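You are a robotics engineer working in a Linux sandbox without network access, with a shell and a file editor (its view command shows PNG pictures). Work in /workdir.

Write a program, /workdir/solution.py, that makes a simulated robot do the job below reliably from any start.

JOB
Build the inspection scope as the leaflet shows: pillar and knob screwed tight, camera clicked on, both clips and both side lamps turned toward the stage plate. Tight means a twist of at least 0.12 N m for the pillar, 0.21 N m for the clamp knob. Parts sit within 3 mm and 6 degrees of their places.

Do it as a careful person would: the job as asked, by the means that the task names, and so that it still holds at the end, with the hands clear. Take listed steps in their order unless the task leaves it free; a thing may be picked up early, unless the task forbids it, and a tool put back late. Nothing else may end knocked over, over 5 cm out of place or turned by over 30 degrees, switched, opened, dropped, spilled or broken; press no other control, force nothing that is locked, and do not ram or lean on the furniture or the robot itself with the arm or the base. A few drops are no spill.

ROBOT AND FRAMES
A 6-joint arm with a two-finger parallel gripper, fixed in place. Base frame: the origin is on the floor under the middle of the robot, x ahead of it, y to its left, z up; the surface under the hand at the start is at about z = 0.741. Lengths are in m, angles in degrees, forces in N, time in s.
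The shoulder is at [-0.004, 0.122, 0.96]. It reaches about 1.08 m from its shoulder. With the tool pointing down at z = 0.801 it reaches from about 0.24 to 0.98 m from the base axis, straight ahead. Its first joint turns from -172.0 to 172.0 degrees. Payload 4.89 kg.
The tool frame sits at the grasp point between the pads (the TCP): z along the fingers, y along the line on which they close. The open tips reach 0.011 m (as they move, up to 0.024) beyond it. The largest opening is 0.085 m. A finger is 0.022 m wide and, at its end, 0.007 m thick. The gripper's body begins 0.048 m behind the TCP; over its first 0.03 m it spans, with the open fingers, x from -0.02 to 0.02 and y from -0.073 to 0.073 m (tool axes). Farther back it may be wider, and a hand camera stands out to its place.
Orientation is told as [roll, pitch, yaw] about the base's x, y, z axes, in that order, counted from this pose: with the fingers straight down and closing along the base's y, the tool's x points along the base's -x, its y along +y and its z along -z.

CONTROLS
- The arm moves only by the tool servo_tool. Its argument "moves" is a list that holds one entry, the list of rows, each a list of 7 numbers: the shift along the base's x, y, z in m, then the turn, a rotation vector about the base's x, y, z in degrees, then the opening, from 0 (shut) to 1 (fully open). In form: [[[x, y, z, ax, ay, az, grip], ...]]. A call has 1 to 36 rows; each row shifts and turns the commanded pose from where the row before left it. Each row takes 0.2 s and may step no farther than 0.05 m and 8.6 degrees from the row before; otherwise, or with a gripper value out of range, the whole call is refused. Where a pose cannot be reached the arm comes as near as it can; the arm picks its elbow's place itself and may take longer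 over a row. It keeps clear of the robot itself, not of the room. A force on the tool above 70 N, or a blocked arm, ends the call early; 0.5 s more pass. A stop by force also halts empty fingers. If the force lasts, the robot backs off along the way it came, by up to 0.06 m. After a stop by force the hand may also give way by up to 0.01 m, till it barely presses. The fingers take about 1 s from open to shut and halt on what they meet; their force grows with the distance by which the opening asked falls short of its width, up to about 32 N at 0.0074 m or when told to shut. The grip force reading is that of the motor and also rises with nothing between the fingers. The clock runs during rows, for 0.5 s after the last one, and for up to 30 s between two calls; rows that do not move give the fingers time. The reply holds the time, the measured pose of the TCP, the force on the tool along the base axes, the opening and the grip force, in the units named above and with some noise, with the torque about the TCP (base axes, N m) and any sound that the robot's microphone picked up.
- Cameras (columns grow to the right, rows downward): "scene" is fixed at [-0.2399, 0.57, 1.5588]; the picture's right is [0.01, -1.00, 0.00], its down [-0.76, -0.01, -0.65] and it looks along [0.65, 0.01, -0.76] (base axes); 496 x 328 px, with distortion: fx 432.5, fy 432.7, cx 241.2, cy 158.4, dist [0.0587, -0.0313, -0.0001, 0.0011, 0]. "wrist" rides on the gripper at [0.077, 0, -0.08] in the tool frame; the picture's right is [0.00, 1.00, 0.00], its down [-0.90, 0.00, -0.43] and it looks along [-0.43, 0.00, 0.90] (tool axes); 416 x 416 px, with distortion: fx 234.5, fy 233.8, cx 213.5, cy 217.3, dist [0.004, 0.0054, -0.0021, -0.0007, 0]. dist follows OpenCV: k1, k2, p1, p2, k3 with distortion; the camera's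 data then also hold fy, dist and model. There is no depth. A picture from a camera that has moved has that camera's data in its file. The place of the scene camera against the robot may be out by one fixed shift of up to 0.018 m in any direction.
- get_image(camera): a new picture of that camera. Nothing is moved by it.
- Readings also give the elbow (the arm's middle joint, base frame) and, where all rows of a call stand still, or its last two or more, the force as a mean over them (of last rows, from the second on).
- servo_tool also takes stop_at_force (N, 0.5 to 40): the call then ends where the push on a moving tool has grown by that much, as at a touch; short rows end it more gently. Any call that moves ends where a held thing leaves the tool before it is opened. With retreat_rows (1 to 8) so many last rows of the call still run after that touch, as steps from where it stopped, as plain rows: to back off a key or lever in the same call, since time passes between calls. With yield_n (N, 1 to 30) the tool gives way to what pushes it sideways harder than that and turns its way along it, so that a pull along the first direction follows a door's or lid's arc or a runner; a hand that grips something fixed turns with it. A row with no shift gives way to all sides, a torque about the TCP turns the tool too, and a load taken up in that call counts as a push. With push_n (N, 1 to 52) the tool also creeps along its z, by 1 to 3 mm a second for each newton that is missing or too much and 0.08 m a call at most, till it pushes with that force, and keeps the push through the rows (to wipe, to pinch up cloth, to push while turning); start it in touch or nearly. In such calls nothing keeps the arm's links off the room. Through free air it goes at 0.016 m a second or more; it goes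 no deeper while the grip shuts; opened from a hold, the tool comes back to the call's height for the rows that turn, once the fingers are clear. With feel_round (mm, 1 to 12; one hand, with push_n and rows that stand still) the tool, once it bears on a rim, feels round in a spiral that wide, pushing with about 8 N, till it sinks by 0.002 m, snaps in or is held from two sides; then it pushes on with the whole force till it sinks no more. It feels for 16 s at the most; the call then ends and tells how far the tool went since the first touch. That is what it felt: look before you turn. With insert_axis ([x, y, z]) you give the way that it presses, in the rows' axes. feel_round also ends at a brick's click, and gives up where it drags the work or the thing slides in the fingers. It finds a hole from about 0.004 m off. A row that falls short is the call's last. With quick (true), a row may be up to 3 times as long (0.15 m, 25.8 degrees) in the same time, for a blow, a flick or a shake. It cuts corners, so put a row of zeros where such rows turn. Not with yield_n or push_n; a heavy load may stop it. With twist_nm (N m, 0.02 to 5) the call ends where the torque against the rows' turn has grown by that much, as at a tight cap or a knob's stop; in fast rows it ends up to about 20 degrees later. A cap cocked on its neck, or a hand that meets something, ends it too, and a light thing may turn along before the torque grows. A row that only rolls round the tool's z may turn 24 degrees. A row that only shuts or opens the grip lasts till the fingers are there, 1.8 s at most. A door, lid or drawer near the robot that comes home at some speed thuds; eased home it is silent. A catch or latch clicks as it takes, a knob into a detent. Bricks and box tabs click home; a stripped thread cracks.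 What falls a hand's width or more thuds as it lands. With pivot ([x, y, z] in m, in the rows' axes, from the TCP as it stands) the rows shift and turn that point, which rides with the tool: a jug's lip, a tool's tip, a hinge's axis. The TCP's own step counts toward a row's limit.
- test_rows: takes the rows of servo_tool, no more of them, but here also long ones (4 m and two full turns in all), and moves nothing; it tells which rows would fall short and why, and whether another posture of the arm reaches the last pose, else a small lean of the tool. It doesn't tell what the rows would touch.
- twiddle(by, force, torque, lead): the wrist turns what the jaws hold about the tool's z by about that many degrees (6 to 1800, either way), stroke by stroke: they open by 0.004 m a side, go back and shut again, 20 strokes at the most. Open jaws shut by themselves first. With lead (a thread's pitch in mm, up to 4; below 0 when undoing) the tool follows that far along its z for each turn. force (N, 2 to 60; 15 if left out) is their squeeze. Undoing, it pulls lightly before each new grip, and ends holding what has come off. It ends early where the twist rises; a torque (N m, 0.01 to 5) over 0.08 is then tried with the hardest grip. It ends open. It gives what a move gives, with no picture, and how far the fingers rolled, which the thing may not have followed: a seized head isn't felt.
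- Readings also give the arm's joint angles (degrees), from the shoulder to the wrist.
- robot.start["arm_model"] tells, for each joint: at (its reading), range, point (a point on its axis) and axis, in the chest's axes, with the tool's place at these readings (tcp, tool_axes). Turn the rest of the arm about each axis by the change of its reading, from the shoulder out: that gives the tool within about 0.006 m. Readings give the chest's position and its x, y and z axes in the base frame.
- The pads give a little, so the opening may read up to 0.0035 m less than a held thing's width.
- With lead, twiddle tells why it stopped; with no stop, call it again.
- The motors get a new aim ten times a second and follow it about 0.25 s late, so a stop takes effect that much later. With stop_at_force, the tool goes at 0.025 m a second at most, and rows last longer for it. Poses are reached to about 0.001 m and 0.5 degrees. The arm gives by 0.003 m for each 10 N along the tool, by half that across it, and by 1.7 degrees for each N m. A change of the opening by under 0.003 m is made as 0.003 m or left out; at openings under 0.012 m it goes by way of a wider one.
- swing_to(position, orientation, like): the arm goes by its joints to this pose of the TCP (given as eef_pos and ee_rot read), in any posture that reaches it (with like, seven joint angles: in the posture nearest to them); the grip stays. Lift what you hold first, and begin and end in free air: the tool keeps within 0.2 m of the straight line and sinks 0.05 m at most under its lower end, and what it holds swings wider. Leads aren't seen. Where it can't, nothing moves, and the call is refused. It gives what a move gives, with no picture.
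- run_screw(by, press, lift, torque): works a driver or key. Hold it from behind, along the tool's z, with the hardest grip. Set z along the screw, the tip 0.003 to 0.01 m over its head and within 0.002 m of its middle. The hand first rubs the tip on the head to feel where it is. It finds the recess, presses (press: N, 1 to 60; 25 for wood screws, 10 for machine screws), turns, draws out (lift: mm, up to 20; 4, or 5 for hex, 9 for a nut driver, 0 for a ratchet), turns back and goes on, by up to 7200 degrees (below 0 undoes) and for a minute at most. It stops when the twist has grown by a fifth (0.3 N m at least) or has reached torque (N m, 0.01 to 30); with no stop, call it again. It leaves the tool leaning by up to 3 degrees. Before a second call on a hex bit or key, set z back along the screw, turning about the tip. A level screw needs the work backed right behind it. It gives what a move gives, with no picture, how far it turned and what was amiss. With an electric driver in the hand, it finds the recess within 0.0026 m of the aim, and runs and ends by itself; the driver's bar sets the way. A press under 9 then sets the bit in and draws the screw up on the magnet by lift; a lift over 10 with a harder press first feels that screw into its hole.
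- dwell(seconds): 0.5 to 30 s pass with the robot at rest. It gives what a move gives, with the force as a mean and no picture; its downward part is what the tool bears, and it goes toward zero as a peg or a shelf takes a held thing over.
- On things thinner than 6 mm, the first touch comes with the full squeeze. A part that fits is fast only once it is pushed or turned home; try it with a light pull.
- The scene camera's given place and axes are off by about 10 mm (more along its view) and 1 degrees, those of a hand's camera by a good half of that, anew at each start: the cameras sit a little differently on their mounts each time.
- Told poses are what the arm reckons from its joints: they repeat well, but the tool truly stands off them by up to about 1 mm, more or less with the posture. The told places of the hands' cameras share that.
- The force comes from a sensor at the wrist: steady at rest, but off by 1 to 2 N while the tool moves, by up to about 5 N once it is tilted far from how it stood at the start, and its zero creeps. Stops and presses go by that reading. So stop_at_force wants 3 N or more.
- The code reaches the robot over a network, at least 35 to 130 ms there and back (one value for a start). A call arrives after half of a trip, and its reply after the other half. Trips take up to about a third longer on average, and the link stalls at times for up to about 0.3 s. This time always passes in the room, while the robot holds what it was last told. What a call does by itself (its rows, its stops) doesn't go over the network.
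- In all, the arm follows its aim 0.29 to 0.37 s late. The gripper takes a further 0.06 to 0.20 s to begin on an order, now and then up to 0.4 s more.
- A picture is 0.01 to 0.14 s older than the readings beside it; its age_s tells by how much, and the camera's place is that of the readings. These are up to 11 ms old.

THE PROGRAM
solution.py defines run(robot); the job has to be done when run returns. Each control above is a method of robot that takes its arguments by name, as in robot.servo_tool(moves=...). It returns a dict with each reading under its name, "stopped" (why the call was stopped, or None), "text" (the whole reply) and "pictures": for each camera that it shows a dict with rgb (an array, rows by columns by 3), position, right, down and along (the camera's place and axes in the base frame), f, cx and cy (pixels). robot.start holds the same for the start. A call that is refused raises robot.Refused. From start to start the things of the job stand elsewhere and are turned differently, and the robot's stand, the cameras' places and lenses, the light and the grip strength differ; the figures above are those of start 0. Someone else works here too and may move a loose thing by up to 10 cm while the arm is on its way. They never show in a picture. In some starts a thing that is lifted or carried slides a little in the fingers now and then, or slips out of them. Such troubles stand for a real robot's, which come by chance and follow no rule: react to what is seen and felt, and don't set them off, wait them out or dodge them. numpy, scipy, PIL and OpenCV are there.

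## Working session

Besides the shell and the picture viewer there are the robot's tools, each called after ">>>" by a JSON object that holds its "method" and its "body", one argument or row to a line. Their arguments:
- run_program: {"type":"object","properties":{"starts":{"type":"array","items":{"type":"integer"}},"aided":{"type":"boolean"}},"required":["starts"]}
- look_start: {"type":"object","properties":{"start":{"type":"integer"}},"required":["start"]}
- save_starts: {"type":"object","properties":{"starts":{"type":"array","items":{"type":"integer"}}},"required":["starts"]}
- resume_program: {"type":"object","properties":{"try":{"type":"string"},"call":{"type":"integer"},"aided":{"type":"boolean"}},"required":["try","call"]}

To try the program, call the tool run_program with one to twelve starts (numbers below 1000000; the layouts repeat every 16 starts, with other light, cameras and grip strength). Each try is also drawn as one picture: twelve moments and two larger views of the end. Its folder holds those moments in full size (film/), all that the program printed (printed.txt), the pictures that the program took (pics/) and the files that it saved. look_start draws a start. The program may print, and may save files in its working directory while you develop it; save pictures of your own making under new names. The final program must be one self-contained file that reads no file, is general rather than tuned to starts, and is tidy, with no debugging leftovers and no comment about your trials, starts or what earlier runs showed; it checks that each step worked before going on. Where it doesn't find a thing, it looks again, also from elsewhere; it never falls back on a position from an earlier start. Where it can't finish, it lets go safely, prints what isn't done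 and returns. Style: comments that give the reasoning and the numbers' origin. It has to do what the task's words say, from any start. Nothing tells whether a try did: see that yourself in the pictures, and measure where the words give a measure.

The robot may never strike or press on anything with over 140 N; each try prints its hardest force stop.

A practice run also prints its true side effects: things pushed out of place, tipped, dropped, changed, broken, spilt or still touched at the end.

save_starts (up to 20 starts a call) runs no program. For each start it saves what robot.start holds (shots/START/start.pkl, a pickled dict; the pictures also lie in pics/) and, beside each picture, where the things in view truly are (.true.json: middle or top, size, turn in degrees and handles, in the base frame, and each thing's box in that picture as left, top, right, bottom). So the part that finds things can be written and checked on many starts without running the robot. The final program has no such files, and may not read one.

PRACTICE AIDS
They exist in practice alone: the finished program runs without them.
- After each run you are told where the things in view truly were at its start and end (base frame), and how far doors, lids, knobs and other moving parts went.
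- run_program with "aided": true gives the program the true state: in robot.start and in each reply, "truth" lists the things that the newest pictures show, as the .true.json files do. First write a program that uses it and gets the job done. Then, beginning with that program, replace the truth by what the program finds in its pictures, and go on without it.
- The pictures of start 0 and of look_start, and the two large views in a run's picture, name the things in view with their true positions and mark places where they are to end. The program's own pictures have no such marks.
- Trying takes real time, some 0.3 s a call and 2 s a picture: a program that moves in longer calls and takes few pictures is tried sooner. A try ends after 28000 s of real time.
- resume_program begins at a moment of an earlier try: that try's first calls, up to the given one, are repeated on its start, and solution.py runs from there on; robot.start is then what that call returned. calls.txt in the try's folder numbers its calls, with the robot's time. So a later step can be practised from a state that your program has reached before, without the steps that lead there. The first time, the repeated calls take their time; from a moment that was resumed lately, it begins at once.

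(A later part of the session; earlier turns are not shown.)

>>> {"method": "run_program", "body": {
  "starts": [31,23,27,42,49,29,19,18]
}}

```text
start 31: the program ran to its end; ended at 1831 s after 758 calls; force stops 0; side effects: none; picture: runs/026_start31/film.png
truly, at the start (base frame, m): scope base middle [0.365, 0.676, 0.76], turned 132.0 degrees; stage plate middle [0.124, 0.831, 0.746], turned -42.0 degrees; side lamp middle [0.563, 0.71, 0.749], turned 31.0 degrees; stage clip middle [0.474, 0.345, 0.75], turned 12.0 degrees; side lamp middle [0.349, 0.449, 0.748], turned -64.0 degrees; guide rod middle [0.639, 0.557, 0.813], turned -45.0 degrees; long sleeve middle [0.526, 0.777, 0.772], turned 35.0 degrees; short sleeve middle [0.525, 0.287, 0.757], turned 1.0 degrees; ring lamp middle [0.271, 0.801, 0.751], turned -50.0 degrees; lens arm middle [0.199, 0.922, 0.753], turned -166.0 degrees; top washer middle [0.536, 0.363, 0.757], turned -45.0 degrees; zoom lens middle [0.102, 0.741, 0.789], turned -26.0 degrees; camera adapter middle [0.564, 0.559, 0.767], turned -21.0 degrees; pillar middle [0.684, 0.512, 0.821], turned -45.0 degrees; clamp knob middle [0.708, 0.624, 0.755], turned -79.0 degrees; video camera middle [0.624, 0.488, 0.77], turned 55.0 degrees
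truly, at the end (base frame, m): scope base middle [0.365, 0.675, 0.76], turned 132.0 degrees; stage plate middle [0.382, 0.69, 0.76], turned 126.0 degrees; side lamp middle [0.313, 0.706, 0.793], turned -15.0 degrees; stage clip middle [0.358, 0.716, 0.767], turned -46.0 degrees; guide rod middle [0.3, 0.616, 0.822], turned -2.0 degrees; long sleeve middle [0.322, 0.636, 0.786], turned 131.0 degrees; short sleeve middle [0.322, 0.636, 0.849], turned 85.0 degrees; ring lamp middle [0.351, 0.662, 0.825], turned 131.0 degrees; lens arm middle [0.347, 0.658, 0.875], turned 131.0 degrees; top washer middle [0.321, 0.636, 0.889], turned -139.0 degrees; zoom lens middle [0.382, 0.689, 0.884], turned 101.0 degrees; camera adapter middle [0.381, 0.689, 0.933], turned 72.0 degrees; clamp knob middle [0.322, 0.636, 0.905], turned -173.0 degrees; video camera middle [0.381, 0.689, 0.972], turned 131.0 degrees

start 23: the program ran to its end; ended at 1641 s after 703 calls; force stops 0; side effects: none; picture: runs/026_start23/film.png
truly, at the start (base frame, m): scope base middle [0.75, 0.014, 0.76], turned -90.0 degrees; stage plate middle [0.778, 0.278, 0.746], turned 98.0 degrees; stage clip middle [0.522, -0.114, 0.75], turned 67.0 degrees; side lamp middle [0.897, -0.11, 0.749], turned 69.0 degrees; stage clip middle [0.575, -0.053, 0.75], turned 146.0 degrees; side lamp middle [0.73, -0.255, 0.754], turned -134.0 degrees; guide rod middle [0.796, -0.258, 0.813], turned -90.0 degrees; long sleeve middle [0.494, -0.3, 0.772], turned 97.0 degrees; short sleeve middle [0.624, -0.201, 0.762], turned -1.0 degrees; ring lamp middle [0.753, 0.186, 0.751], turned -86.0 degrees; lens arm middle [0.571, 0.355, 0.753], turned 75.0 degrees; top washer middle [0.586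, -0.322, 0.757], turned -90.0 degrees; zoom lens middle [0.614, 0.176, 0.789], turned -22.0 degrees; camera adapter middle [0.958, -0.306, 0.762], turned -77.0 degrees; pillar middle [0.796, -0.322, 0.821], turned -90.0 degrees; clamp knob middle [0.729, -0.396, 0.755], turned 50.0 degrees
truly, at the end (base frame, m): scope base middle [0.75, 0.014, 0.76], turned -90.0 degrees; stage plate middle [0.728, 0.013, 0.76], turned 83.0 degrees; stage clip middle [0.729, -0.021, 0.767], turned 90.0 degrees; side lamp middle [0.765, 0.071, 0.792], turned -124.0 degrees; stage clip middle [0.727, 0.048, 0.767], turned -90.0 degrees; guide rod middle [0.838, 0.015, 0.822], turned 80.0 degrees; long sleeve middle [0.808, 0.014, 0.786], turned -42.0 degrees; short sleeve middle [0.808, 0.014, 0.849], turned -108.0 degrees; ring lamp middle [0.769, 0.014, 0.825], turned -90.0 degrees; lens arm middle [0.775, 0.014, 0.875], turned -90.0 degrees; top washer middle [0.808, 0.014, 0.889], turned 45.0 degrees; zoom lens middle [0.728, 0.014, 0.884], turned -166.0 degrees; camera adapter middle [0.728, 0.014, 0.933], turned 25.0 degrees; clamp knob middle [0.808, 0.015, 0.905], turned 1.0 degrees; video camera middle [0.728, 0.014, 0.972], turned -90.0 degrees; parts board middle [0.695, -0.234, 0.755], turned -90.0 degrees

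start 27: the program ran to its end; ended at 1854 s after 760 calls; force stops 0; side effects: none; picture: runs/026_start27/film.png
truly, at the start (base frame, m): scope base middle [0.412, 0.624, 0.76], turned -39.0 degrees; stage plate middle [0.143, 0.61, 0.746], turned 46.0 degrees; stage clip middle [0.454, 0.313, 0.75], turned 103.0 degrees; side lamp middle [0.2, 0.585, 0.749], turned -146.0 degrees; stage clip middle [0.752, 0.543, 0.75], turned -139.0 degrees; side lamp middle [0.294, 0.482, 0.749], turned 13.0 degrees; guide rod middle [0.639, 0.486, 0.813], turned -45.0 degrees; long sleeve middle [0.419, 0.826, 0.772], turned -157.0 degrees; short sleeve middle [0.637, 0.584, 0.757], turned 61.0 degrees; ring lamp middle [0.266, 0.875, 0.751], turned -155.0 degrees; lens arm middle [0.086, 0.768, 0.753], turned -20.0 degrees; top washer middle [0.536, 0.293, 0.757], turned -45.0 degrees; zoom lens middle [0.177, 0.698, 0.789], turned -120.0 degrees; camera adapter middle [0.559, 0.349, 0.767], turned 19.0 degrees; pillar middle [0.684, 0.441, 0.821], turned -45.0 degrees; clamp knob middle [0.473, 0.404, 0.76], turned 173.0 degrees
truly, at the end (base frame, m): scope base middle [0.411, 0.624, 0.76], turned -39.0 degrees; stage plate middle [0.398, 0.607, 0.76], turned -140.0 degrees; stage clip middle [0.424, 0.584, 0.767], turned 141.0 degrees; side lamp middle [0.378, 0.672, 0.792], turned -75.0 degrees; stage clip middle [0.371, 0.629, 0.767], turned -40.0 degrees; side lamp middle [0.467, 0.6, 0.793], turned 173.0 degrees; guide rod middle [0.468, 0.691, 0.822], turned -179.0 degrees; long sleeve middle [0.448, 0.669, 0.786], turned -146.0 degrees; short sleeve middle [0.448, 0.668, 0.849], turned -122.0 degrees; ring lamp middle [0.423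, 0.64, 0.825], turned -42.0 degrees; lens arm middle [0.426, 0.643, 0.875], turned -41.0 degrees; top washer middle [0.449, 0.669, 0.889], turned 149.0 degrees; zoom lens middle [0.396, 0.609, 0.884], turned -37.0 degrees; camera adapter middle [0.395, 0.609, 0.933], turned 40.0 degrees; clamp knob middle [0.448, 0.668, 0.905], turned -20.0 degrees; video camera middle [0.395, 0.609, 0.972], turned -41.0 degrees

start 42: the program ran to its end; ended at 2837 s after 1353 calls; force stops 0; side effects: none; picture: runs/026_start42/film.png
truly, at the start (base frame, m): scope base middle [0.488, 0.695, 0.76], turned -41.0 degrees; stage plate middle [0.292, 0.633, 0.746], turned 101.0 degrees; stage clip middle [0.472, 0.376, 0.749], turned -158.0 degrees; side lamp middle [0.68, 0.346, 0.749], turned 142.0 degrees; stage clip middle [0.444, 0.48, 0.752], turned 10.0 degrees; side lamp middle [0.691, 0.652, 0.752], turned 75.0 degrees; guide rod middle [0.71, 0.557, 0.813], turned -45.0 degrees; long sleeve middle [0.722, 0.439, 0.777], turned 108.0 degrees; short sleeve middle [0.649, 0.543, 0.762], turned 68.0 degrees; ring lamp middle [0.35, 0.791, 0.751], turned -50.0 degrees; lens arm middle [0.315, 0.92, 0.753], turned -26.0 degrees; top washer middle [0.607, 0.363, 0.757], turned -45.0 degrees; zoom lens middle [0.198, 0.769, 0.789], turned 103.0 degrees; camera adapter middle [0.374, 0.543, 0.762], turned -174.0 degrees; pillar middle [0.755, 0.512, 0.821], turned -45.0 degrees; clamp knob middle [0.602, 0.486, 0.76], turned 131.0 degrees
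truly, at the end (base frame, m): scope base middle [0.488, 0.695, 0.76], turned -41.0 degrees; stage plate middle [0.473, 0.679, 0.76], turned -49.0 degrees; stage clip middle [0.5, 0.656, 0.767], turned 139.0 degrees; side lamp middle [0.543, 0.671, 0.793], turned 173.0 degrees; stage clip middle [0.447, 0.702, 0.767], turned -40.0 degrees; side lamp middle [0.455, 0.746, 0.793], turned -79.0 degrees; guide rod middle [0.546, 0.762, 0.822], turned -65.0 degrees; long sleeve middle [0.526, 0.739, 0.786], turned -122.0 degrees; short sleeve middle [0.526, 0.739, 0.849], turned 65.0 degrees; ring lamp middle [0.5, 0.71, 0.825], turned -42.0 degrees; lens arm middle [0.504, 0.714, 0.875], turned -42.0 degrees; top washer middle [0.527, 0.739, 0.889], turned 119.0 degrees; zoom lens middle [0.473, 0.679, 0.884], turned 152.0 degrees; camera adapter middle [0.473, 0.679, 0.933], turned -42.0 degrees; clamp knob middle [0.526, 0.739, 0.905], turned 79.0 degrees; video camera middle [0.473, 0.678, 0.973], turned -42.0 degrees

start 49: the program ran to its end; ended at 2279 s after 972 calls; force stops 0; side effects: none; picture: runs/026_start49/film.png
truly, at the start (base frame, m): scope base middle [0.45, 0.518, 0.76], turned -46.0 degrees; stage plate middle [0.267, 0.558, 0.746], turned 123.0 degrees; stage clip middle [0.703, 0.24, 0.747], turned -22.0 degrees; side lamp middle [0.785, 0.352, 0.753], turned -64.0 degrees; stage clip middle [0.218, 0.589, 0.747], turned -126.0 degrees; side lamp middle [0.557, 0.134, 0.753], turned 122.0 degrees; guide rod middle [0.674, 0.381, 0.813], turned -45.0 degrees; long sleeve middle [0.757, 0.266, 0.771], turned -121.0 degrees; short sleeve middle [0.639, 0.146, 0.756], turned 100.0 degrees; ring lamp middle [0.38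, 0.671, 0.751], turned -57.0 degrees; lens arm middle [0.173, 0.683, 0.753], turned 178.0 degrees; top washer middle [0.571, 0.187, 0.757], turned -45.0 degrees; zoom lens middle [0.149, 0.537, 0.789], turned 25.0 degrees; camera adapter middle [0.438, 0.296, 0.767], turned -23.0 degrees; pillar middle [0.72, 0.335, 0.821], turned -45.0 degrees; clamp knob middle [0.779, 0.44, 0.755], turned -56.0 degrees
truly, at the end (base frame, m): scope base middle [0.45, 0.518, 0.76], turned -45.0 degrees; stage plate middle [0.433, 0.503, 0.76], turned -65.0 degrees; stage clip middle [0.409, 0.528, 0.767], turned -46.0 degrees; side lamp middle [0.5, 0.489, 0.792], turned 169.0 degrees; stage clip middle [0.458, 0.478, 0.767], turned 135.0 degrees; side lamp middle [0.422, 0.57, 0.792], turned -79.0 degrees; guide rod middle [0.513, 0.58, 0.822], turned -66.0 degrees; long sleeve middle [0.491, 0.559, 0.786], turned -2.0 degrees; short sleeve middle [0.491, 0.559, 0.849], turned 168.0 degrees; ring lamp middle [0.462, 0.533, 0.825], turned -47.0 degrees; lens arm middle [0.467, 0.536, 0.875], turned -47.0 degrees; top washer middle [0.492, 0.559, 0.889], turned 126.0 degrees; zoom lens middle [0.432, 0.504, 0.884], turned 67.0 degrees; camera adapter middle [0.432, 0.504, 0.933], turned -5.0 degrees; clamp knob middle [0.491, 0.559, 0.905], turned -66.0 degrees; video camera middle [0.432, 0.504, 0.972], turned -46.0 degrees

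start 29: the program ran to its end; ended at 1900 s after 794 calls; force stops 0; side effects: none; picture: runs/026_start29/film.png
truly, at the start (base frame, m): scope base middle [0.476, 0.613, 0.76], turned -47.0 degrees; stage plate middle [0.311, 0.96, 0.746], turned -89.0 degrees; stage clip middle [0.407, 0.456, 0.75], turned -91.0 degrees; side lamp middle [0.53, 0.79, 0.749], turned 82.0 degrees; stage clip middle [0.47, 0.349, 0.75], turned 119.0 degrees; side lamp middle [0.718, 0.597, 0.749], turned -159.0 degrees; guide rod middle [0.71, 0.486, 0.813], turned -45.0 degrees; long sleeve middle [0.725, 0.406, 0.777], turned 133.0 degrees; short sleeve middle [0.76, 0.356, 0.757], turned 29.0 degrees; ring lamp middle [0.325, 0.748, 0.751], turned -18.0 degrees; lens arm middle [0.137, 0.798, 0.753], turned 127.0 degrees; top washer middle [0.607, 0.293, 0.757], turned -45.0 degrees; zoom lens middle [0.328, 0.523, 0.789], turned 20.0 degrees; camera adapter middle [0.829, 0.461, 0.758], turned 120.0 degrees; pillar middle [0.755, 0.441, 0.821], turned -45.0 degrees; clamp knob middle [0.588, 0.447, 0.76], turned -169.0 degrees
truly, at the end (base frame, m): scope base middle [0.476, 0.614, 0.76], turned -46.0 degrees; stage plate middle [0.46, 0.599, 0.76], turned -96.0 degrees; stage clip middle [0.484, 0.573, 0.767], turned 133.0 degrees; side lamp middle [0.449, 0.665, 0.792], turned -81.0 degrees; stage clip middle [0.437, 0.624, 0.767], turned -46.0 degrees; side lamp middle [0.529, 0.584, 0.793], turned 166.0 degrees; guide rod middle [0.54, 0.674, 0.822], turned -92.0 degrees; long sleeve middle [0.518, 0.654, 0.786], turned -67.0 degrees; short sleeve middle [0.518, 0.654, 0.849], turned 176.0 degrees; ring lamp middle [0.489, 0.628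, 0.825], turned -48.0 degrees; lens arm middle [0.494, 0.631, 0.875], turned -47.0 degrees; top washer middle [0.519, 0.654, 0.889], turned 48.0 degrees; zoom lens middle [0.46, 0.599, 0.884], turned -128.0 degrees; camera adapter middle [0.46, 0.599, 0.933], turned 135.0 degrees; clamp knob middle [0.518, 0.654, 0.905], turned -98.0 degrees; video camera middle [0.46, 0.599, 0.972], turned -47.0 degrees

start 19: the program ran to its end; ended at 2163 s after 905 calls; force stops 0; side effects: none; picture: runs/026_start19/film.png
truly, at the start (base frame, m): scope base middle [0.544, 0.559, 0.76], turned -45.0 degrees; stage plate middle [0.386, 0.823, 0.746], turned 17.0 degrees; stage clip middle [0.583, 0.205, 0.748], turned 49.0 degrees; side lamp middle [0.349, 0.571, 0.749], turned -122.0 degrees; stage clip middle [0.701, 0.653, 0.75], turned 78.0 degrees; side lamp middle [0.781, 0.294, 0.754], turned 85.0 degrees; guide rod middle [0.798, 0.391, 0.813], turned -52.0 degrees; long sleeve middle [0.74, 0.607, 0.772], turned 35.0 degrees; short sleeve middle [0.449, 0.359, 0.757], turned -50.0 degrees; ring lamp middle [0.474, 0.69, 0.751], turned -49.0 degrees; lens arm middle [0.271, 0.755, 0.753], turned -134.0 degrees; top washer middle [0.673, 0.211, 0.757], turned -52.0 degrees; zoom lens middle [0.267, 0.637, 0.789], turned -157.0 degrees; camera adapter middle [0.892, 0.391, 0.758], turned -55.0 degrees; pillar middle [0.838, 0.341, 0.821], turned -52.0 degrees; clamp knob middle [0.649, 0.354, 0.761], turned 35.0 degrees
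truly, at the end (base frame, m): scope base middle [0.544, 0.559, 0.76], turned -45.0 degrees; stage plate middle [0.529, 0.543, 0.76], turned -1.0 degrees; stage clip middle [0.554, 0.519, 0.767], turned 135.0 degrees; stage clip middle [0.505, 0.568, 0.767], turned -45.0 degrees; side lamp middle [0.516, 0.61, 0.792], turned -81.0 degrees; guide rod middle [0.607, 0.621, 0.822], turned 54.0 degrees; long sleeve middle [0.585, 0.6, 0.786], turned -81.0 degrees; short sleeve middle [0.585, 0.6, 0.849], turned -81.0 degrees; ring lamp middle [0.558, 0.573, 0.825], turned -46.0 degrees; lens arm middle [0.562, 0.576, 0.875], turned -44.0 degrees; top washer middle [0.586, 0.6, 0.889], turned 110.0 degrees; zoom lens middle [0.53, 0.543, 0.884], turned -87.0 degrees; camera adapter middle [0.53, 0.543, 0.933], turned 55.0 degrees; clamp knob middle [0.585, 0.6, 0.905], turned -79.0 degrees; video camera middle [0.53, 0.543, 0.972], turned -46.0 degrees; thumb nut middle [0.057, 0.827, 0.749], turned -45.0 degrees

start 18: the program ran to its end; ended at 2205 s after 906 calls; force stops 0; side effects: none; picture: runs/026_start18/film.png
truly, at the start (base frame, m): scope base middle [0.511, 0.671, 0.76], turned -45.0 degrees; stage plate middle [0.343, 0.877, 0.746], turned 138.0 degrees; stage clip middle [0.749, 0.32, 0.745], turned 63.0 degrees; side lamp middle [0.691, 0.261, 0.747], turned 104.0 degrees; stage clip middle [0.348, 0.513, 0.75], turned 148.0 degrees; side lamp middle [0.765, 0.386, 0.753], turned 19.0 degrees; guide rod middle [0.745, 0.522, 0.813], turned -45.0 degrees; long sleeve middle [0.623, 0.393, 0.777], turned 114.0 degrees; short sleeve middle [0.898, 0.633, 0.757], turned -20.0 degrees; ring lamp middle [0.424, 0.925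, 0.751], turned 42.0 degrees; lens arm middle [0.182, 0.807, 0.753], turned 160.0 degrees; top washer middle [0.642, 0.328, 0.757], turned -45.0 degrees; zoom lens middle [0.411, 0.76, 0.789], turned -79.0 degrees; camera adapter middle [0.552, 0.334, 0.758], turned -45.0 degrees; pillar middle [0.79, 0.477, 0.821], turned -45.0 degrees; clamp knob middle [0.478, 0.389, 0.755], turned 115.0 degrees
truly, at the end (base frame, m): scope base middle [0.51, 0.672, 0.76], turned -45.0 degrees; stage plate middle [0.494, 0.656, 0.76], turned 67.0 degrees; stage clip middle [0.47, 0.681, 0.767], turned -46.0 degrees; side lamp middle [0.481, 0.725, 0.793], turned -81.0 degrees; guide rod middle [0.572, 0.734, 0.822], turned 72.0 degrees; long sleeve middle [0.551, 0.713, 0.786], turned 127.0 degrees; short sleeve middle [0.551, 0.713, 0.849], turned -68.0 degrees; ring lamp middle [0.524, 0.686, 0.825], turned -46.0 degrees; lens arm middle [0.528, 0.689, 0.875], turned -44.0 degrees; top washer middle [0.552, 0.713, 0.889], turned 155.0 degrees; zoom lens middle [0.495, 0.655, 0.884], turned 1.0 degrees; camera adapter middle [0.495, 0.655, 0.933], turned -72.0 degrees; clamp knob middle [0.551, 0.713, 0.905], turned -168.0 degrees; video camera middle [0.495, 0.655, 0.972], turned -44.0 degrees
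```

```bash
cd /workdir; cat dev/sum.sh; dev/sum.sh $(ls runs | tail -8) | cut -c1-260
```

```text
#!/bin/bash
# sum.sh RUN... : steps, troubles and the arms' yaw
for r in "$@"; do echo "## $r"; awk '/=====/{printf "%s:%s ",$1,$3} /PRINT/{$2="";printf "\n  !%s ",$0} /recovered/{printf "(rec %s) ",$3} /inspect arm lens/{y=$NF=="]"?$(NF-1):$NF; sub(/]/,"",y); printf "<%.1f> ",y} /confirm .* False/{printf "(%s unconfirmed %s) ",$3,$5} /retired/{printf "END"}' /workdir/runs/$r/log.txt | cut -c1-600 | head -${N:-12}; echo; done
## 026_start18
(rec base) 72:0 109:1 141:2 170:3 205:4 236:5 312:6 347:7 383:8 418:9 451:10 <-3.6> <-2.1> <0.9> <-1.6> <-0.7> <2.5> <0.9> 604:11 684:12 789:13 <0.7> 827:14 864:15 END

## 026_start19
(rec base) 81:0 124:1 160:2 189:3 224:4 255:5 288:6 322:7 354:8 388:9 421:10 <-3.0> <-2.3> <0.7> <-0.0> 521:11 620:12 684:13 <-0.3> 725:14 789:15 (camera unconfirmed 0.77) 
  !904  No click was heard from the camera, though it was pressed on with 40 N. END

## 026_start23
34:0 78:1 118:2 148:3 183:4 214:5 245:6 279:7 314:8 349:9 381:10 
  !409  knob: things have moved (rec knob) <-0.9> 461:11 
  !467  lamp: things have moved 504:12 588:13 <-0.8> 627:14 659:15 END

## 026_start27
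(rec base) 61:0 98:1 135:2 169:3 203:4 234:5 266:6 300:7 334:8 368:9 
  !374  washer: things have moved (rec adapter) 432:10 <-4.0> <-2.8> <0.8> <-1.1> 530:11 563:12 648:13 <-1.5> 686:14 718:15 END

## 026_start29
30:0 67:1 103:2 132:3 167:4 199:5 231:6 265:7 302:8 337:9 369:10 <-3.7> <-2.5> <0.7> <-0.4> 468:11 547:12 610:13 <-0.6> 652:14 715:15 
  !735  camera: stopped in row 10: the held thing left the tool; the commanded pose is now the measured one (camera unconfirmed 0.78) (rec camera) END

## 026_start31
(rec base) 64:0 123:1 160:2 191:3 224:4 258:5 294:6 329:7 361:8 395:9 427:10 <-1.6> <-0.5> <0.1> <-0.8> 529:11 592:12 639:13 <-1.1> 682:14 714:15 END

## 026_start42
(rec base) 52:0 
  !237  pillar: it doesn't go in 
  !385  pillar: it doesn't go in 
  !536  pillar: it doesn't go in 582:1 618:2 
  !641  plate: it has shifted in the fingers 
  !669  plate: it has shifted in the fingers 706:3 749:4 
  !755  clip: things have moved 790:5 829:6 863:7 895:8 929:9 962:10 <-2.8> <-1.8> <0.4> <-0.6> 1068:11 
  !1094  lamp: it has shifted in the fingers 1161:12 1239:13 <-0.8> 1277:14 1310:15 END

## 026_start49
50:0 (rec lens) 106:1 150:2 
  !176  plate: it has shifted in the fingers (plate unconfirmed 0.48) 
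  !243  plate: it has shifted in the fingers 
  !247  plate: stopped in row 19: the held thing left the tool; the commanded pose is now the measured one (plate unconfirmed 0.15) (rec plate) 300:3 343:4 
  !360  clip: the grasp missed 418:5 475:6 509:7 541:8 576:9 611:10 <-2.9> <-1.6> <0.5> <-0.8> 705:11 754:12 856:13 <-1.1> 897:14 929:15 
  !972  Clearing the hand: no free way for the arm 
  !972  Clearing the hand: no free way for the arm 
  !972  Clearing the hand: no free way for the arm 
  !972  Clearing the hand: no free way for the arm 
  !972  Clearing the hand: no free way for the arm 
  !972  Clearing the hand: no free way for the arm END
```

```bash
cd /workdir && cat dev/lg.sh; dev/lg.sh 026_start19 789 905 . 190 | tail -70
```

```text
#!/bin/bash
# lg.sh TRY FROM TO [pattern]
awk -v a=$2 -v b=$3 '$1+0>=a && $1+0<=b' /workdir/runs/$1/log.txt | grep -E "${4:-.}" | sed 's/stopped in row \([0-9]*\): the force on the tool changed by as much a*s*/STOP\1/; s/joints allow.*\]//; s/  */ /g; s/\[ /[/g' | cut -c1-${5:-140}
795 examine camera True 0.72 [-0.37 -0.17 -0.44 0.01 -0.01 0.23] tilt 0 [-6. -258. 22.]
797 front 0.23 yaw 139
797 plan camera 0.0 lean 0/0 True [0. 0. 24.8]
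804 took camera w46.0 [-0.01 0. 0.85 0. -0.26 -0. ]
806 sight camera 0.77 [0.83 -0.17 -0.07 0.02 0.26 -0.11]
809 sight camera 0.72 [-0.43 0.01 -0.16 0.03 -0.73 0.25]
809 aims base [0.18 -0.14 -0.14] aim [-0.21 0.87 -0. ] part [-0.44 -0.74 38.35 -0.1 -0.46] lag [-0.14 0. -0.13 0.06 0.15 -0.08]
812 sight camera 0.74 [0.06 0. -0.06 -0.02 -0.05 -0.03]
812 aims base [-0.13 -0.07 -0.2 ] aim [-0.26 0.93 0. ] part [0.21 -0.03 10.48 0.3 -0.17] lag [0.18 -0.11 -0.17 -0.15 -0.08 0.1 ]
815 sight camera 0.74 [0. -0.01 -0. -0.01 0. -0. ]
815 aims base [-0.15 -0.04 -0.12] aim [-0.25 0.93 0. ] part [-0.06 -0.37 10.69 0.01 0.19] lag [-0.06 -0.17 -0.29 -0. 0.12 0.1 ]
817 home [0.14 -0.35 -0.91] [-0.35 -0.93 1.79]
819 press/click [528. 545.2 997. ] F [-1.7 -1.8 6.4] M [0 -6 0] w46.0 
820 press/click [528. 545.5 997. ] F [-2.4 -3. 8.8] M [-12 -2 0] w46.0 
821 press/click [528. 545.3 996.6] F [-2. -2.2 10.2] M [-1 -2 0] w46.0 
822 press/click [528. 545.6 996.6] F [-2.9 -3.6 12.6] M [-8 1 0] w46.0 
823 press/click [527.9 545.4 996.5] F [-2.2 -2.1 14.2] M [-3 1 0] w46.0 
824 press/click [527.8 545.3 996.3] F [-2.1 -1.8 16. ] M [-1 2 0] w46.0 
825 press/click [527.7 545.2 995.8] F [-3.4 -3.9 18. ] M [-12 4 -2] w46.0 heard: snap
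831 confirm camera False 0.77 [-0.33 1.24 -2.86 0.62 0.09 0.46]
837 examine camera True 0.77 [-0.36 -0.89 0.68 -0.57 0.2 -0.12] tilt 0 [-14. -112. 230.]
839 front 0.74 yaw -45
839 plan camera 0.0 lean 0/0 True [0. 0. 24.8]
846 took camera w46.0 [0.23 0. -0.12 0. 0.06 -0. ]
848 sight camera 0.70 [0.87 -0.08 0.11 0.08 0.15 -0.09]
850 sight camera 0.64 [0.04 0.02 0.1 -0.03 -0.19 0.07]
850 aims base [-0.33 -0.2 -0.13] aim [-0.26 1.11 0. ] part [-0.97 -1.28 38.26 0.07 0.14] lag [-0.31 0.01 0.02 -0.02 -0.04 0.07]
853 sight camera 0.72 [-0.07 -0.02 -0.08 0.01 0.24 -0.12]
853 aims base [0.14 0.03 -0.21] aim [-0.24 0.94 0. ] part [-0.67 -0.1 10.47 0. -0. ] lag [-0.02 0.03 -0.18 -0.02 -0.17 -0.08]
856 sight camera 0.72 [-0.01 0. 0.03 0.02 -0. 0.06]
856 aims base [0.15 0.02 -0.15] aim [-0.24 0.94 0. ] part [-0.69 0.01 10.64 -0. -0.02] lag [-0.23 -0.06 -0.24 0. 0. 0.06]
858 home [-0.22 -0.02 -1.36] [-1.4 0.17 1.04]
859 press/click [529.6 544.7 995.2] F [-4.3 -0.6 1.9] M [9 17 3] w46.0 
860 press/click [529.1 544.7 995. ] F [-3.8 -1.3 3.8] M [12 -1 2] w46.0 
861 press/click [529.4 544.4 995. ] F [-4.5 -1.2 5.9] M [13 0 2] w46.0 
862 press/click [529.1 544.1 994.6] F [-4.1 -1.8 7.7] M [17 -8 2] w46.0 
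863 press/click [529.7 544.4 994.9] F [-5.3 -2.9 10.2] M [3 7 1] w46.0 
864 press/click [529.3 544. 994.7] F [-4.3 -2.5 11.5] M [4 0 1] w46.0 
865 press/click [529.8 544.1 994.8] F [-5.8 -3.5 13.8] M [2 9 1] w46.0 
866 press/click [529.6 544.1 994.7] F [-5.6 -4.2 17.1] M [-6 6 0] w46.0 
867 press/click [529.5 544.1 994.6] F [-5.7 -4.8 19.2] M [0 5 0] w46.0 
868 press/click [529.4 544. 994.5] F [-5.9 -5. 21.1] M [-4 5 0] w46.0 
869 press/click [529.3 543.9 994.4] F [-6.1 -5.3 23.1] M [-8 5 0] w46.0 
870 press/click [529.1 543.9 994.4] F [-6.3 -5.6 25. ] M [-8 5 0] w46.0 
871 press/click [529.2 543.7 994.3] F [-7.1 -5.7 27. ] M [-5 8 2] w46.0 
872 press/click [528.9 543.7 993.5] F [-6.8 -5.9 27.9] M [-7 5 1] w46.0 
873 press/click [529.1 543.5 991.7] F [-6.6 -5.9 28.2] M [-10 3 1] w46.0 
879 confirm camera True 0.72 [0.99 1. -2. 0.47 -0.73 -0.54]
882 click/attempt [529.6 542.9 1019.3] F [-0.6 -0.4 1.1] M [9 -10 0] w0.0 STOP19
884 press/click [529.5 542.9 1019.2] F [-1. -0.8 4.8] M [10 -4 1] w0.0 
885 press/click [529.3 542.8 1019. ] F [-1.2 -1.1 8.6] M [13 1 0] w0.0 
886 press/click [529.2 542.8 1018.9] F [-1.3 -1. 10.6] M [11 -2 0] w0.0 
887 press/click [529.2 542.8 1018.9] F [-1.4 -1.2 12.6] M [13 2 0] w0.0 
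888 press/click [529. 542.9 1018.8] F [-1.7 -1.6 14.5] M [6 -1 0] w0.0 
889 press/click [529.3 542.7 1018.7] F [-3.2 -1.5 16.6] M [12 5 3] w0.0 
890 press/click [529. 542.6 1018.6] F [-2.4 -1.9 18.4] M [12 1 2] w0.0 
891 press/click [529. 543. 1018.6] F [-3.2 -3.7 20.6] M [3 7 -1] w0.0 
892 press/click [529.2 542.6 1018.5] F [-4.1 -2.7 22.4] M [12 5 3] w0.0 
893 press/click [528.8 542.6 1018.3] F [-3.4 -3.6 25.6] M [9 5 0] w0.0 
894 press/click [529.1 542.7 1018.3] F [-5.3 -4.4 28.3] M [5 14 3] w0.0 
895 press/click [528.8 542.4 1018.3] F [-4.3 -3.8 29.5] M [7 12 1] w0.0 
896 press/click [529.1 542.5 1018.3] F [-5.8 -4.8 31.9] M [6 15 2] w0.0 
897 press/click [528.8 542.7 1018.3] F [-5.3 -5.4 33.8] M [2 14 -1] w0.0 
898 press/click [528.9 542.2 1018.2] F [-6.3 -4.4 35.3] M [6 13 2] w0.0 
899 press/click [528.7 542.5 1018.1] F [-5.9 -5.7 37.4] M [-1 8 -1] w0.0 
900 press/click [529. 542.5 1018.1] F [-7.1 -5.8 39.5] M [2 15 1] w0.0 
901 press/click [528.7 542.6 1018. ] F [-6.8 -6.7 42.9] M [-2 14 -1] w0.0 
902 press/click [528.9 542.6 1019.2] F [-0.3 -0.3 4.5] M [9 -9 -2] w0.0 
904 PRINT No click was heard from the camera, though it was pressed on with 40 N.
905 retired
```

```bash
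cd /workdir && cat src/80_hand.py
```

```text
# ---------------------------------------------------------------- taking, carrying and letting go

SLIDE = 0.02                      # how far a part may slide down the pads unnoticed


class Hand:
    """Handles one part at a time, and keeps track of how it sits between the pads."""

    def __init__(self, arm, bench):
        self.arm, self.bench, self.grasp = arm, bench, None
        self.trusted = None               # the part's pose in the hand when it was taken, or last clearly seen to shift

    @property
    def part(self):
        """The pose of the held part."""
        return self.arm.tool @ self.arm.in_hand

    def holding(self):
        """Empty fingers shut fully. The pads give, so a held part reads up to 3.5 mm too thin."""
        return self.arm.opening > min(self.grasp.width / 3 - MM, 2 * MM)

    def move(self, T, step=0.015, rest=0, **options):
        """Takes the held part straight to a pose. Gives the reason for a stop by force, if any."""
        stop = self.arm.line(T @ inv(self.arm.in_hand), step, rest, **options)
        if not self.holding():
            raise Trouble("it slipped out")
        return stop

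    def take(self, body, grasp):
        """Shuts the fingers on a part, after a last look from just over it."""
        arm, bench = self.arm, self.bench
        arm.grip(grasp.width + GAP)
        arm.travel(body.T @ grasp.T @ shift(z=-grasp.back), bench.terrain())
        view = bench.checked(arm.picture())
        if any(b.doubted for b in [body] + neighbours(body, bench.loose, 0.05)):
            raise Trouble("things have moved")
        fit(body, [view], bench.around(body), spread_about(pose(body.middle), body, (1, 1, 0.3), (0.1, 0.1, 1)), reaches=(4, 2, 2))
        self.grasp, goal = grasp, body.T @ grasp.T
        bench.handled.add(body.name)
        arm.recentre()
        arm.line(goal @ shift(z=-grasp.back + 0.004), rest=2)
        arm.recentre()
        stop = arm.line(goal @ shift(z=-0.005), 0.005, rest=2, stop_at_force=6)
        stop = stop or arm.line(goal, 0.0012, rest=2, stop_at_force=4)
        if not stop or np.linalg.norm((arm.tool - goal)[:3, 3]) < 2 * MM:
            if stop:
                arm.line(moved(arm.aim, Z * 0.8 * MM))
            arm.grip(0, rest=2)
        if not -4.5 * MM < arm.opening - grasp.width < 3 * MM:
            body.doubted = True
            self.draw_back()
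            raise Trouble("the grasp missed")
        # The pads centre the part and turn it square to them.
        contact = inv(arm.tool) @ body.T @ grasp.contact @ turn(X, -90)
        contact = aligned(moved(contact, -Y * contact[1, 3]), Y) @ turn(X, 90)
        self.seat(contact @ inv(grasp.contact), body)
        bench.loose = [b for b in bench.loose if b is not body]
        bench.built = [b for b in bench.built if b is not body]
        bench.held = body

    def seat(self, in_hand, body, trusted=True):
        self.arm.in_hand, self.arm.load = in_hand, apply(in_hand, body.shape.sparse)
        self.trusted = in_hand if trusted else self.trusted

    def rise_for(self, T):
        """How far the part has to be raised from a pose to be clear of everything by 15 mm."""
        return max(0.0, 0.015 - self.bench.terrain().above(apply(T, self.bench.held.shape.sparse), 7).min())

    def lift(self):
        """Raises the part clear of everything. Tells whether it came along."""
        arm = self.arm
        stop = arm.line(moved(arm.aim, Z * self.rise_for(self.part)), 0.005, rest=4, stop_at_force=25)
        if stop or not self.holding():
            return False
        self.sight(self.bench.checked(arm.picture()))
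        return True

    def sight(self, view):
        """Fits the held part. One view tells little about depth, so the fit is held to what can happen:
        the part slides down the pads, turns about their line, and a pin turns about its own. All these
        views are alike and would add up their errors, so each fit begins from the trusted pose."""
        body, arm = self.bench.held, self.arm
        others = self.bench.around(body)
        believed = view.tool @ self.trusted
        contact = believed @ self.grasp.contact
        across = unit(np.cross(view.tool[:3, 1], Z))
        pads = pose(contact[:3, 3], np.c_[across, view.tool[:3, 1], np.cross(across, view.tool[:3, 1])])

        def attempt(T, mm, degrees):
            body.T = T
            weight = (spread_about(T @ inv(believed) @ pads, body, (0.4, 0.4, mm), np.inf)
                      + spread_about(T @ self.grasp.contact, body, np.inf, (0.3, degrees, 3)))
            fit(body, [view], others, weight, reaches=(5, 3, 2, 2))
            return sharpness(body, [view], others), body.T

        best = near = attempt(believed, 0.5, 1)
        chance = 4 / (len(visible_edges(view, body, others).index) + 5)      # a few edge points come and go by chance
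        if near[0] < SURE + 0.1 or np.linalg.norm((near[1] @ self.grasp.contact - contact)[:3, 3]) > 0.8 * MM:
            poses = [contact @ turn(Y, a) @ inv(self.grasp.contact) for a in range(-40, 41, 4)]
            shifts = np.arange(-0.03, 0.0121, MM)[:, None] * pads[:3, 2]
            for T in [near[1]] + scan(body.shape, poses, shifts, [view], 4):
                score, T = attempt(T, 3, 5)
                jump = np.abs(apply(T, body.shape.corners) - apply(near[1], body.shape.corners)).max()
                if score > max(0.4, best[0], near[0] + max(chance, min(0.12, 0.03 * jump / MM))):      # a far jump needs more proof
                    best = score, T
        body.likeness, body.T = best if best[0] > GONE else (best[0], believed)
        self.seat(inv(view.tool) @ body.T, body, best is not near)
        self.grasp.width = max(self.grasp.width, arm.opening)

    def as_planned(self):
        """Whether the part still sits in the hand about as it was taken."""
        S = self.arm.in_hand @ self.grasp.T
        return np.linalg.norm(S[:3, 3]) < 1.5 * MM and angle_between(self.arm.in_hand[:3, 2], self.grasp.T[2, :3]) < 2.5

    def suited(self, places, rise):
        """Of places (pose, price), the best for the part as it now sits in the hand; None if none will do."""
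        terrain, kinematics, width = self.bench.terrain(), self.arm.kinematics, self.grasp.width
        if not places:
            return None
        tools = np.array([T for T, _ in places]) @ inv(self.arm.in_hand)
        price = awkwardness(kinematics, terrain, tools, rise) + [price for _, price in places]
        some = np.isfinite(price)
        price[some] += crowding(tools[some], terrain, width)
        good = (places[k][0] for k in np.argsort(price)[:np.isfinite(price).sum()]
                if can_leave(kinematics, terrain, tools[k], width, self.grasp.back))
        return next((T for T in itertools.islice(good, 6) if self.arm.route(self.over(T), terrain) is not None), None)

    def over(self, T):
        """The tool's pose with the part clear above a pose."""
        return moved(T, Z * self.rise_for(T)) @ inv(self.arm.in_hand)

    def carry(self, T):
        """Takes the part to above a pose, with room for a slide under it where the arm's reach allows."""
        arm, goal, load = self.arm, self.over(T), self.arm.load
        try:
            arm.load = np.concatenate([load] + [load[::2] - SLIDE * tool[2, :3] for tool in (arm.tool, goal)])
            arm.travel(moved(goal, Z * SLIDE), self.bench.terrain())
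        except NoWay:
            arm.load = load
            arm.travel(goal, self.bench.terrain())
        finally:
            arm.load = load
        if not self.holding():
            raise Trouble("it slipped out")
        arm.recentre()

    def set_down(self, T):
        """Puts the part on the mat, by touch."""
        self.carry(T)
        self.sight(self.bench.checked(self.arm.picture()))
        if not self.as_planned():
            T = self.suited([(T, 0.0)], 0.02)
        if T is None:
            raise Trouble("it has shifted in the fingers")
        if not self.move(moved(T, Z * 0.004), 0.005, rest=2, stop_at_force=5):
            self.move(moved(T, -Z * 0.004), 0.0008, rest=2, stop_at_force=3.5)
        self.bench.held.stops += 1
        self.bench.loose.append(self.let_go())

    def park(self):
        """Puts the part down on a free spot, in whichever way its place in the hand allows."""
        body, terrain = self.bench.held, self.bench.terrain()
        spots = free_spots(terrain, self.bench.mat, self.arm.kinematics.foot)
        rests = [rest for rest, _ in rests_of(body.name, True)]
        T = self.suited([(T, price + 2 * k) for k, rest in enumerate(rests)
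                         for T, price in stations(terrain, spots, body.name, rest, 20)], 0.02)
        if T is None:
            T = self.suited(self.low_places(spots), 0.02)
        if T is None:
            raise Trouble("there is no place to put it down")
        self.grasp.T = inv(self.arm.in_hand)
        self.set_down(T)

    def low_places(self, spots):
        """Poses in which the part, or else the hand, just touches the mat. The price is the part's height."""
        shape, terrain, places = self.bench.held.shape, self.bench.terrain(), []
        fingers, rest = hand_points(round((self.grasp.width + GAP) / MM))
        for R in Arm.ORIENTATIONS:
            T = pose(R=R) @ self.arm.in_hand
            centre = apply(T, shape.mass_centre)
            height = centre[2] - min((self.arm.load @ R[2]).min(), (fingers @ R[2]).min() - 3 * MM, (rest @ R[2]).min() - 6 * MM)
            places += [(moved(T, spot - centre + Z * height), height / (3 * MM)) for spot in spots]
        return [(T, price) for T, price in places if terrain.above(apply(T, shape.sparse), 7).min() > -0.5 * MM]

    def let_go(self):
        body, self.bench.held = self.bench.held, None
        body.T = self.part
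        self.arm.load = np.zeros((0, 3))
        self.draw_back(way_out(body.shape, inv(self.arm.in_hand), self.grasp.width))
        return body

    def draw_back(self, back=None):
        """Opens the fingers and takes them off the part along the tool's axis."""
        arm = self.arm
        arm.grip(self.grasp.width + GAP, rest=2)
        if arm.line(arm.aim @ shift(z=-(back or self.grasp.back)), 0.005, rest=1, stop_at_force=15):
            arm.line(moved(arm.aim, Z * 0.03), 0.005, stop_at_force=25)


def turned(T, axis, degrees, sink=0.0):
    """A pose turned about the z of the frame axis, and lowered along it."""
    return axis @ turn(Z, degrees) @ shift(z=-sink) @ inv(axis) @ T
```

```bash
cd /workdir && for n in pillar rod plate "long sleeve" clip "ring lamp" "short sleeve" "lens arm" washer knob lamp lens adapter camera; do echo -n "$n: "; grep -h "confirm $n True\|confirm $n False" runs/02[2346]*/log.txt | sed 's/.*\[ *//; s/\]//' | awk '{print $3}' | sort -n | awk '{a[NR]=$1} END{print NR, a[1], a[2], a[int(NR/2)], a[NR-1], a[NR]}'; done; dev/lg.sh 026_start49 940 975 . 190 | tail -30
```

```text
pillar: 22 0.55 0.64 1.15 1.59 17.63
rod: 20 -1.16 -0.38 -0.13 0.58 33.75
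plate: 21 -2.86 -0.8 -0.4 0.37 1.05
long sleeve: 19 -0.4 -0.19 0.24 0.5 0.51
clip: 43 -0.85 -0.71 0.12 0.86 73.63
ring lamp: 18 0.54 0.64 1.01 1.22 1.24
short sleeve: 18 0.46 0.9 1.31 1.66 1.69
lens arm: 17 0.12 0.63 0.9 1.22 1.29
washer: 18 -52.41 0.47 0.92 1.16 1.2
knob: 17 -0.61 -0.53 -0.19 0.32 0.48
lamp: 88 -0.87 -0.83 0.27 1.41 1.59
lens: 17 -0.81 -0.41 -0.13 0.78 1.23
adapter: 17 -1.12 -1.08 -0.37 0.45 0.53
camera: 19 -2.86 -2.17 -1.34 -0.01 51.23
946 took camera w46.0 [-0.2 0. 0.27 0. 0.22 -0. ]
948 sight camera 0.80 [0.18 0.03 -0.37 -0.02 -0.65 -0.17]
950 sight camera 0.82 [0.02 -0.05 -0.02 0.01 0.22 0.03]
950 aims base [0.11 0.03 -0.03] aim [-1.1 0.52 -0. ] part [-0.7 -1. 39.16 -0.19 -0.18] lag [0.1 0.2 -0.06 0.08 0.01 0.02]
953 sight camera 0.78 [-0.05 -0.03 0.03 -0.02 0.1 -0.13]
953 aims base [-0.18 -0.03 -0.07] aim [-1.04 0.36 -0. ] part [-0.16 0.59 10.57 0.08 0.2 ] lag [-0.13 0.05 -0.23 -0.11 -0.1 0.02]
956 sight camera 0.78 [0.01 -0. -0.01 0.01 -0.03 0.04]
956 aims base [-0.26 -0. 0.01] aim [-1.03 0.43 -0. ] part [0.31 -0.02 9.93 0.14 0.21] lag [-0.01 -0.11 0.02 -0.1 -0.04 0.12]
958 home [-0.03 -0. -0.47] [0.64 0.56 3.33]
959 press/click [432.1 504. 996.5] F [-0.2 -0.9 5. ] M [16 -11 1] w46.0 
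960 press/click [432.1 504.1 996.3] F [-0.5 -1.2 7.2] M [16 -9 1] w46.0 
961 press/click [432.2 503.6 996.2] F [-0.5 -0.2 8.8] M [25 -8 2] w46.0 
962 press/click [432.3 503.8 996.1] F [-0.7 -1.7 11.1] M [18 -3 0] w46.0 
963 press/click [432.3 504. 995.8] F [-0.9 -2. 13.2] M [16 -4 1] w46.0 
964 press/click [432.1 503.9 995.6] F [0.1 -1.9 15.3] M [24 -11 2] w46.0 
965 press/click [432.3 504.1 995.4] F [-1.6 -2.4 17.2] M [14 -6 1] w46.0 
966 press/click [432. 504. 994.7] F [-2.3 -3.4 19. ] M [19 -11 0] w46.0 heard: snap
972 confirm camera True 0.77 [0.02 -0.31 -1.57 -0.2 0.02 0.7 ]
972 PRINT Clearing the hand: no free way for the arm
972 PRINT Clearing the hand: no free way for the arm
972 PRINT Clearing the hand: no free way for the arm
972 PRINT Clearing the hand: no free way for the arm
972 PRINT Clearing the hand: no free way for the arm
972 PRINT Clearing the hand: no free way for the arm
972 retired
```

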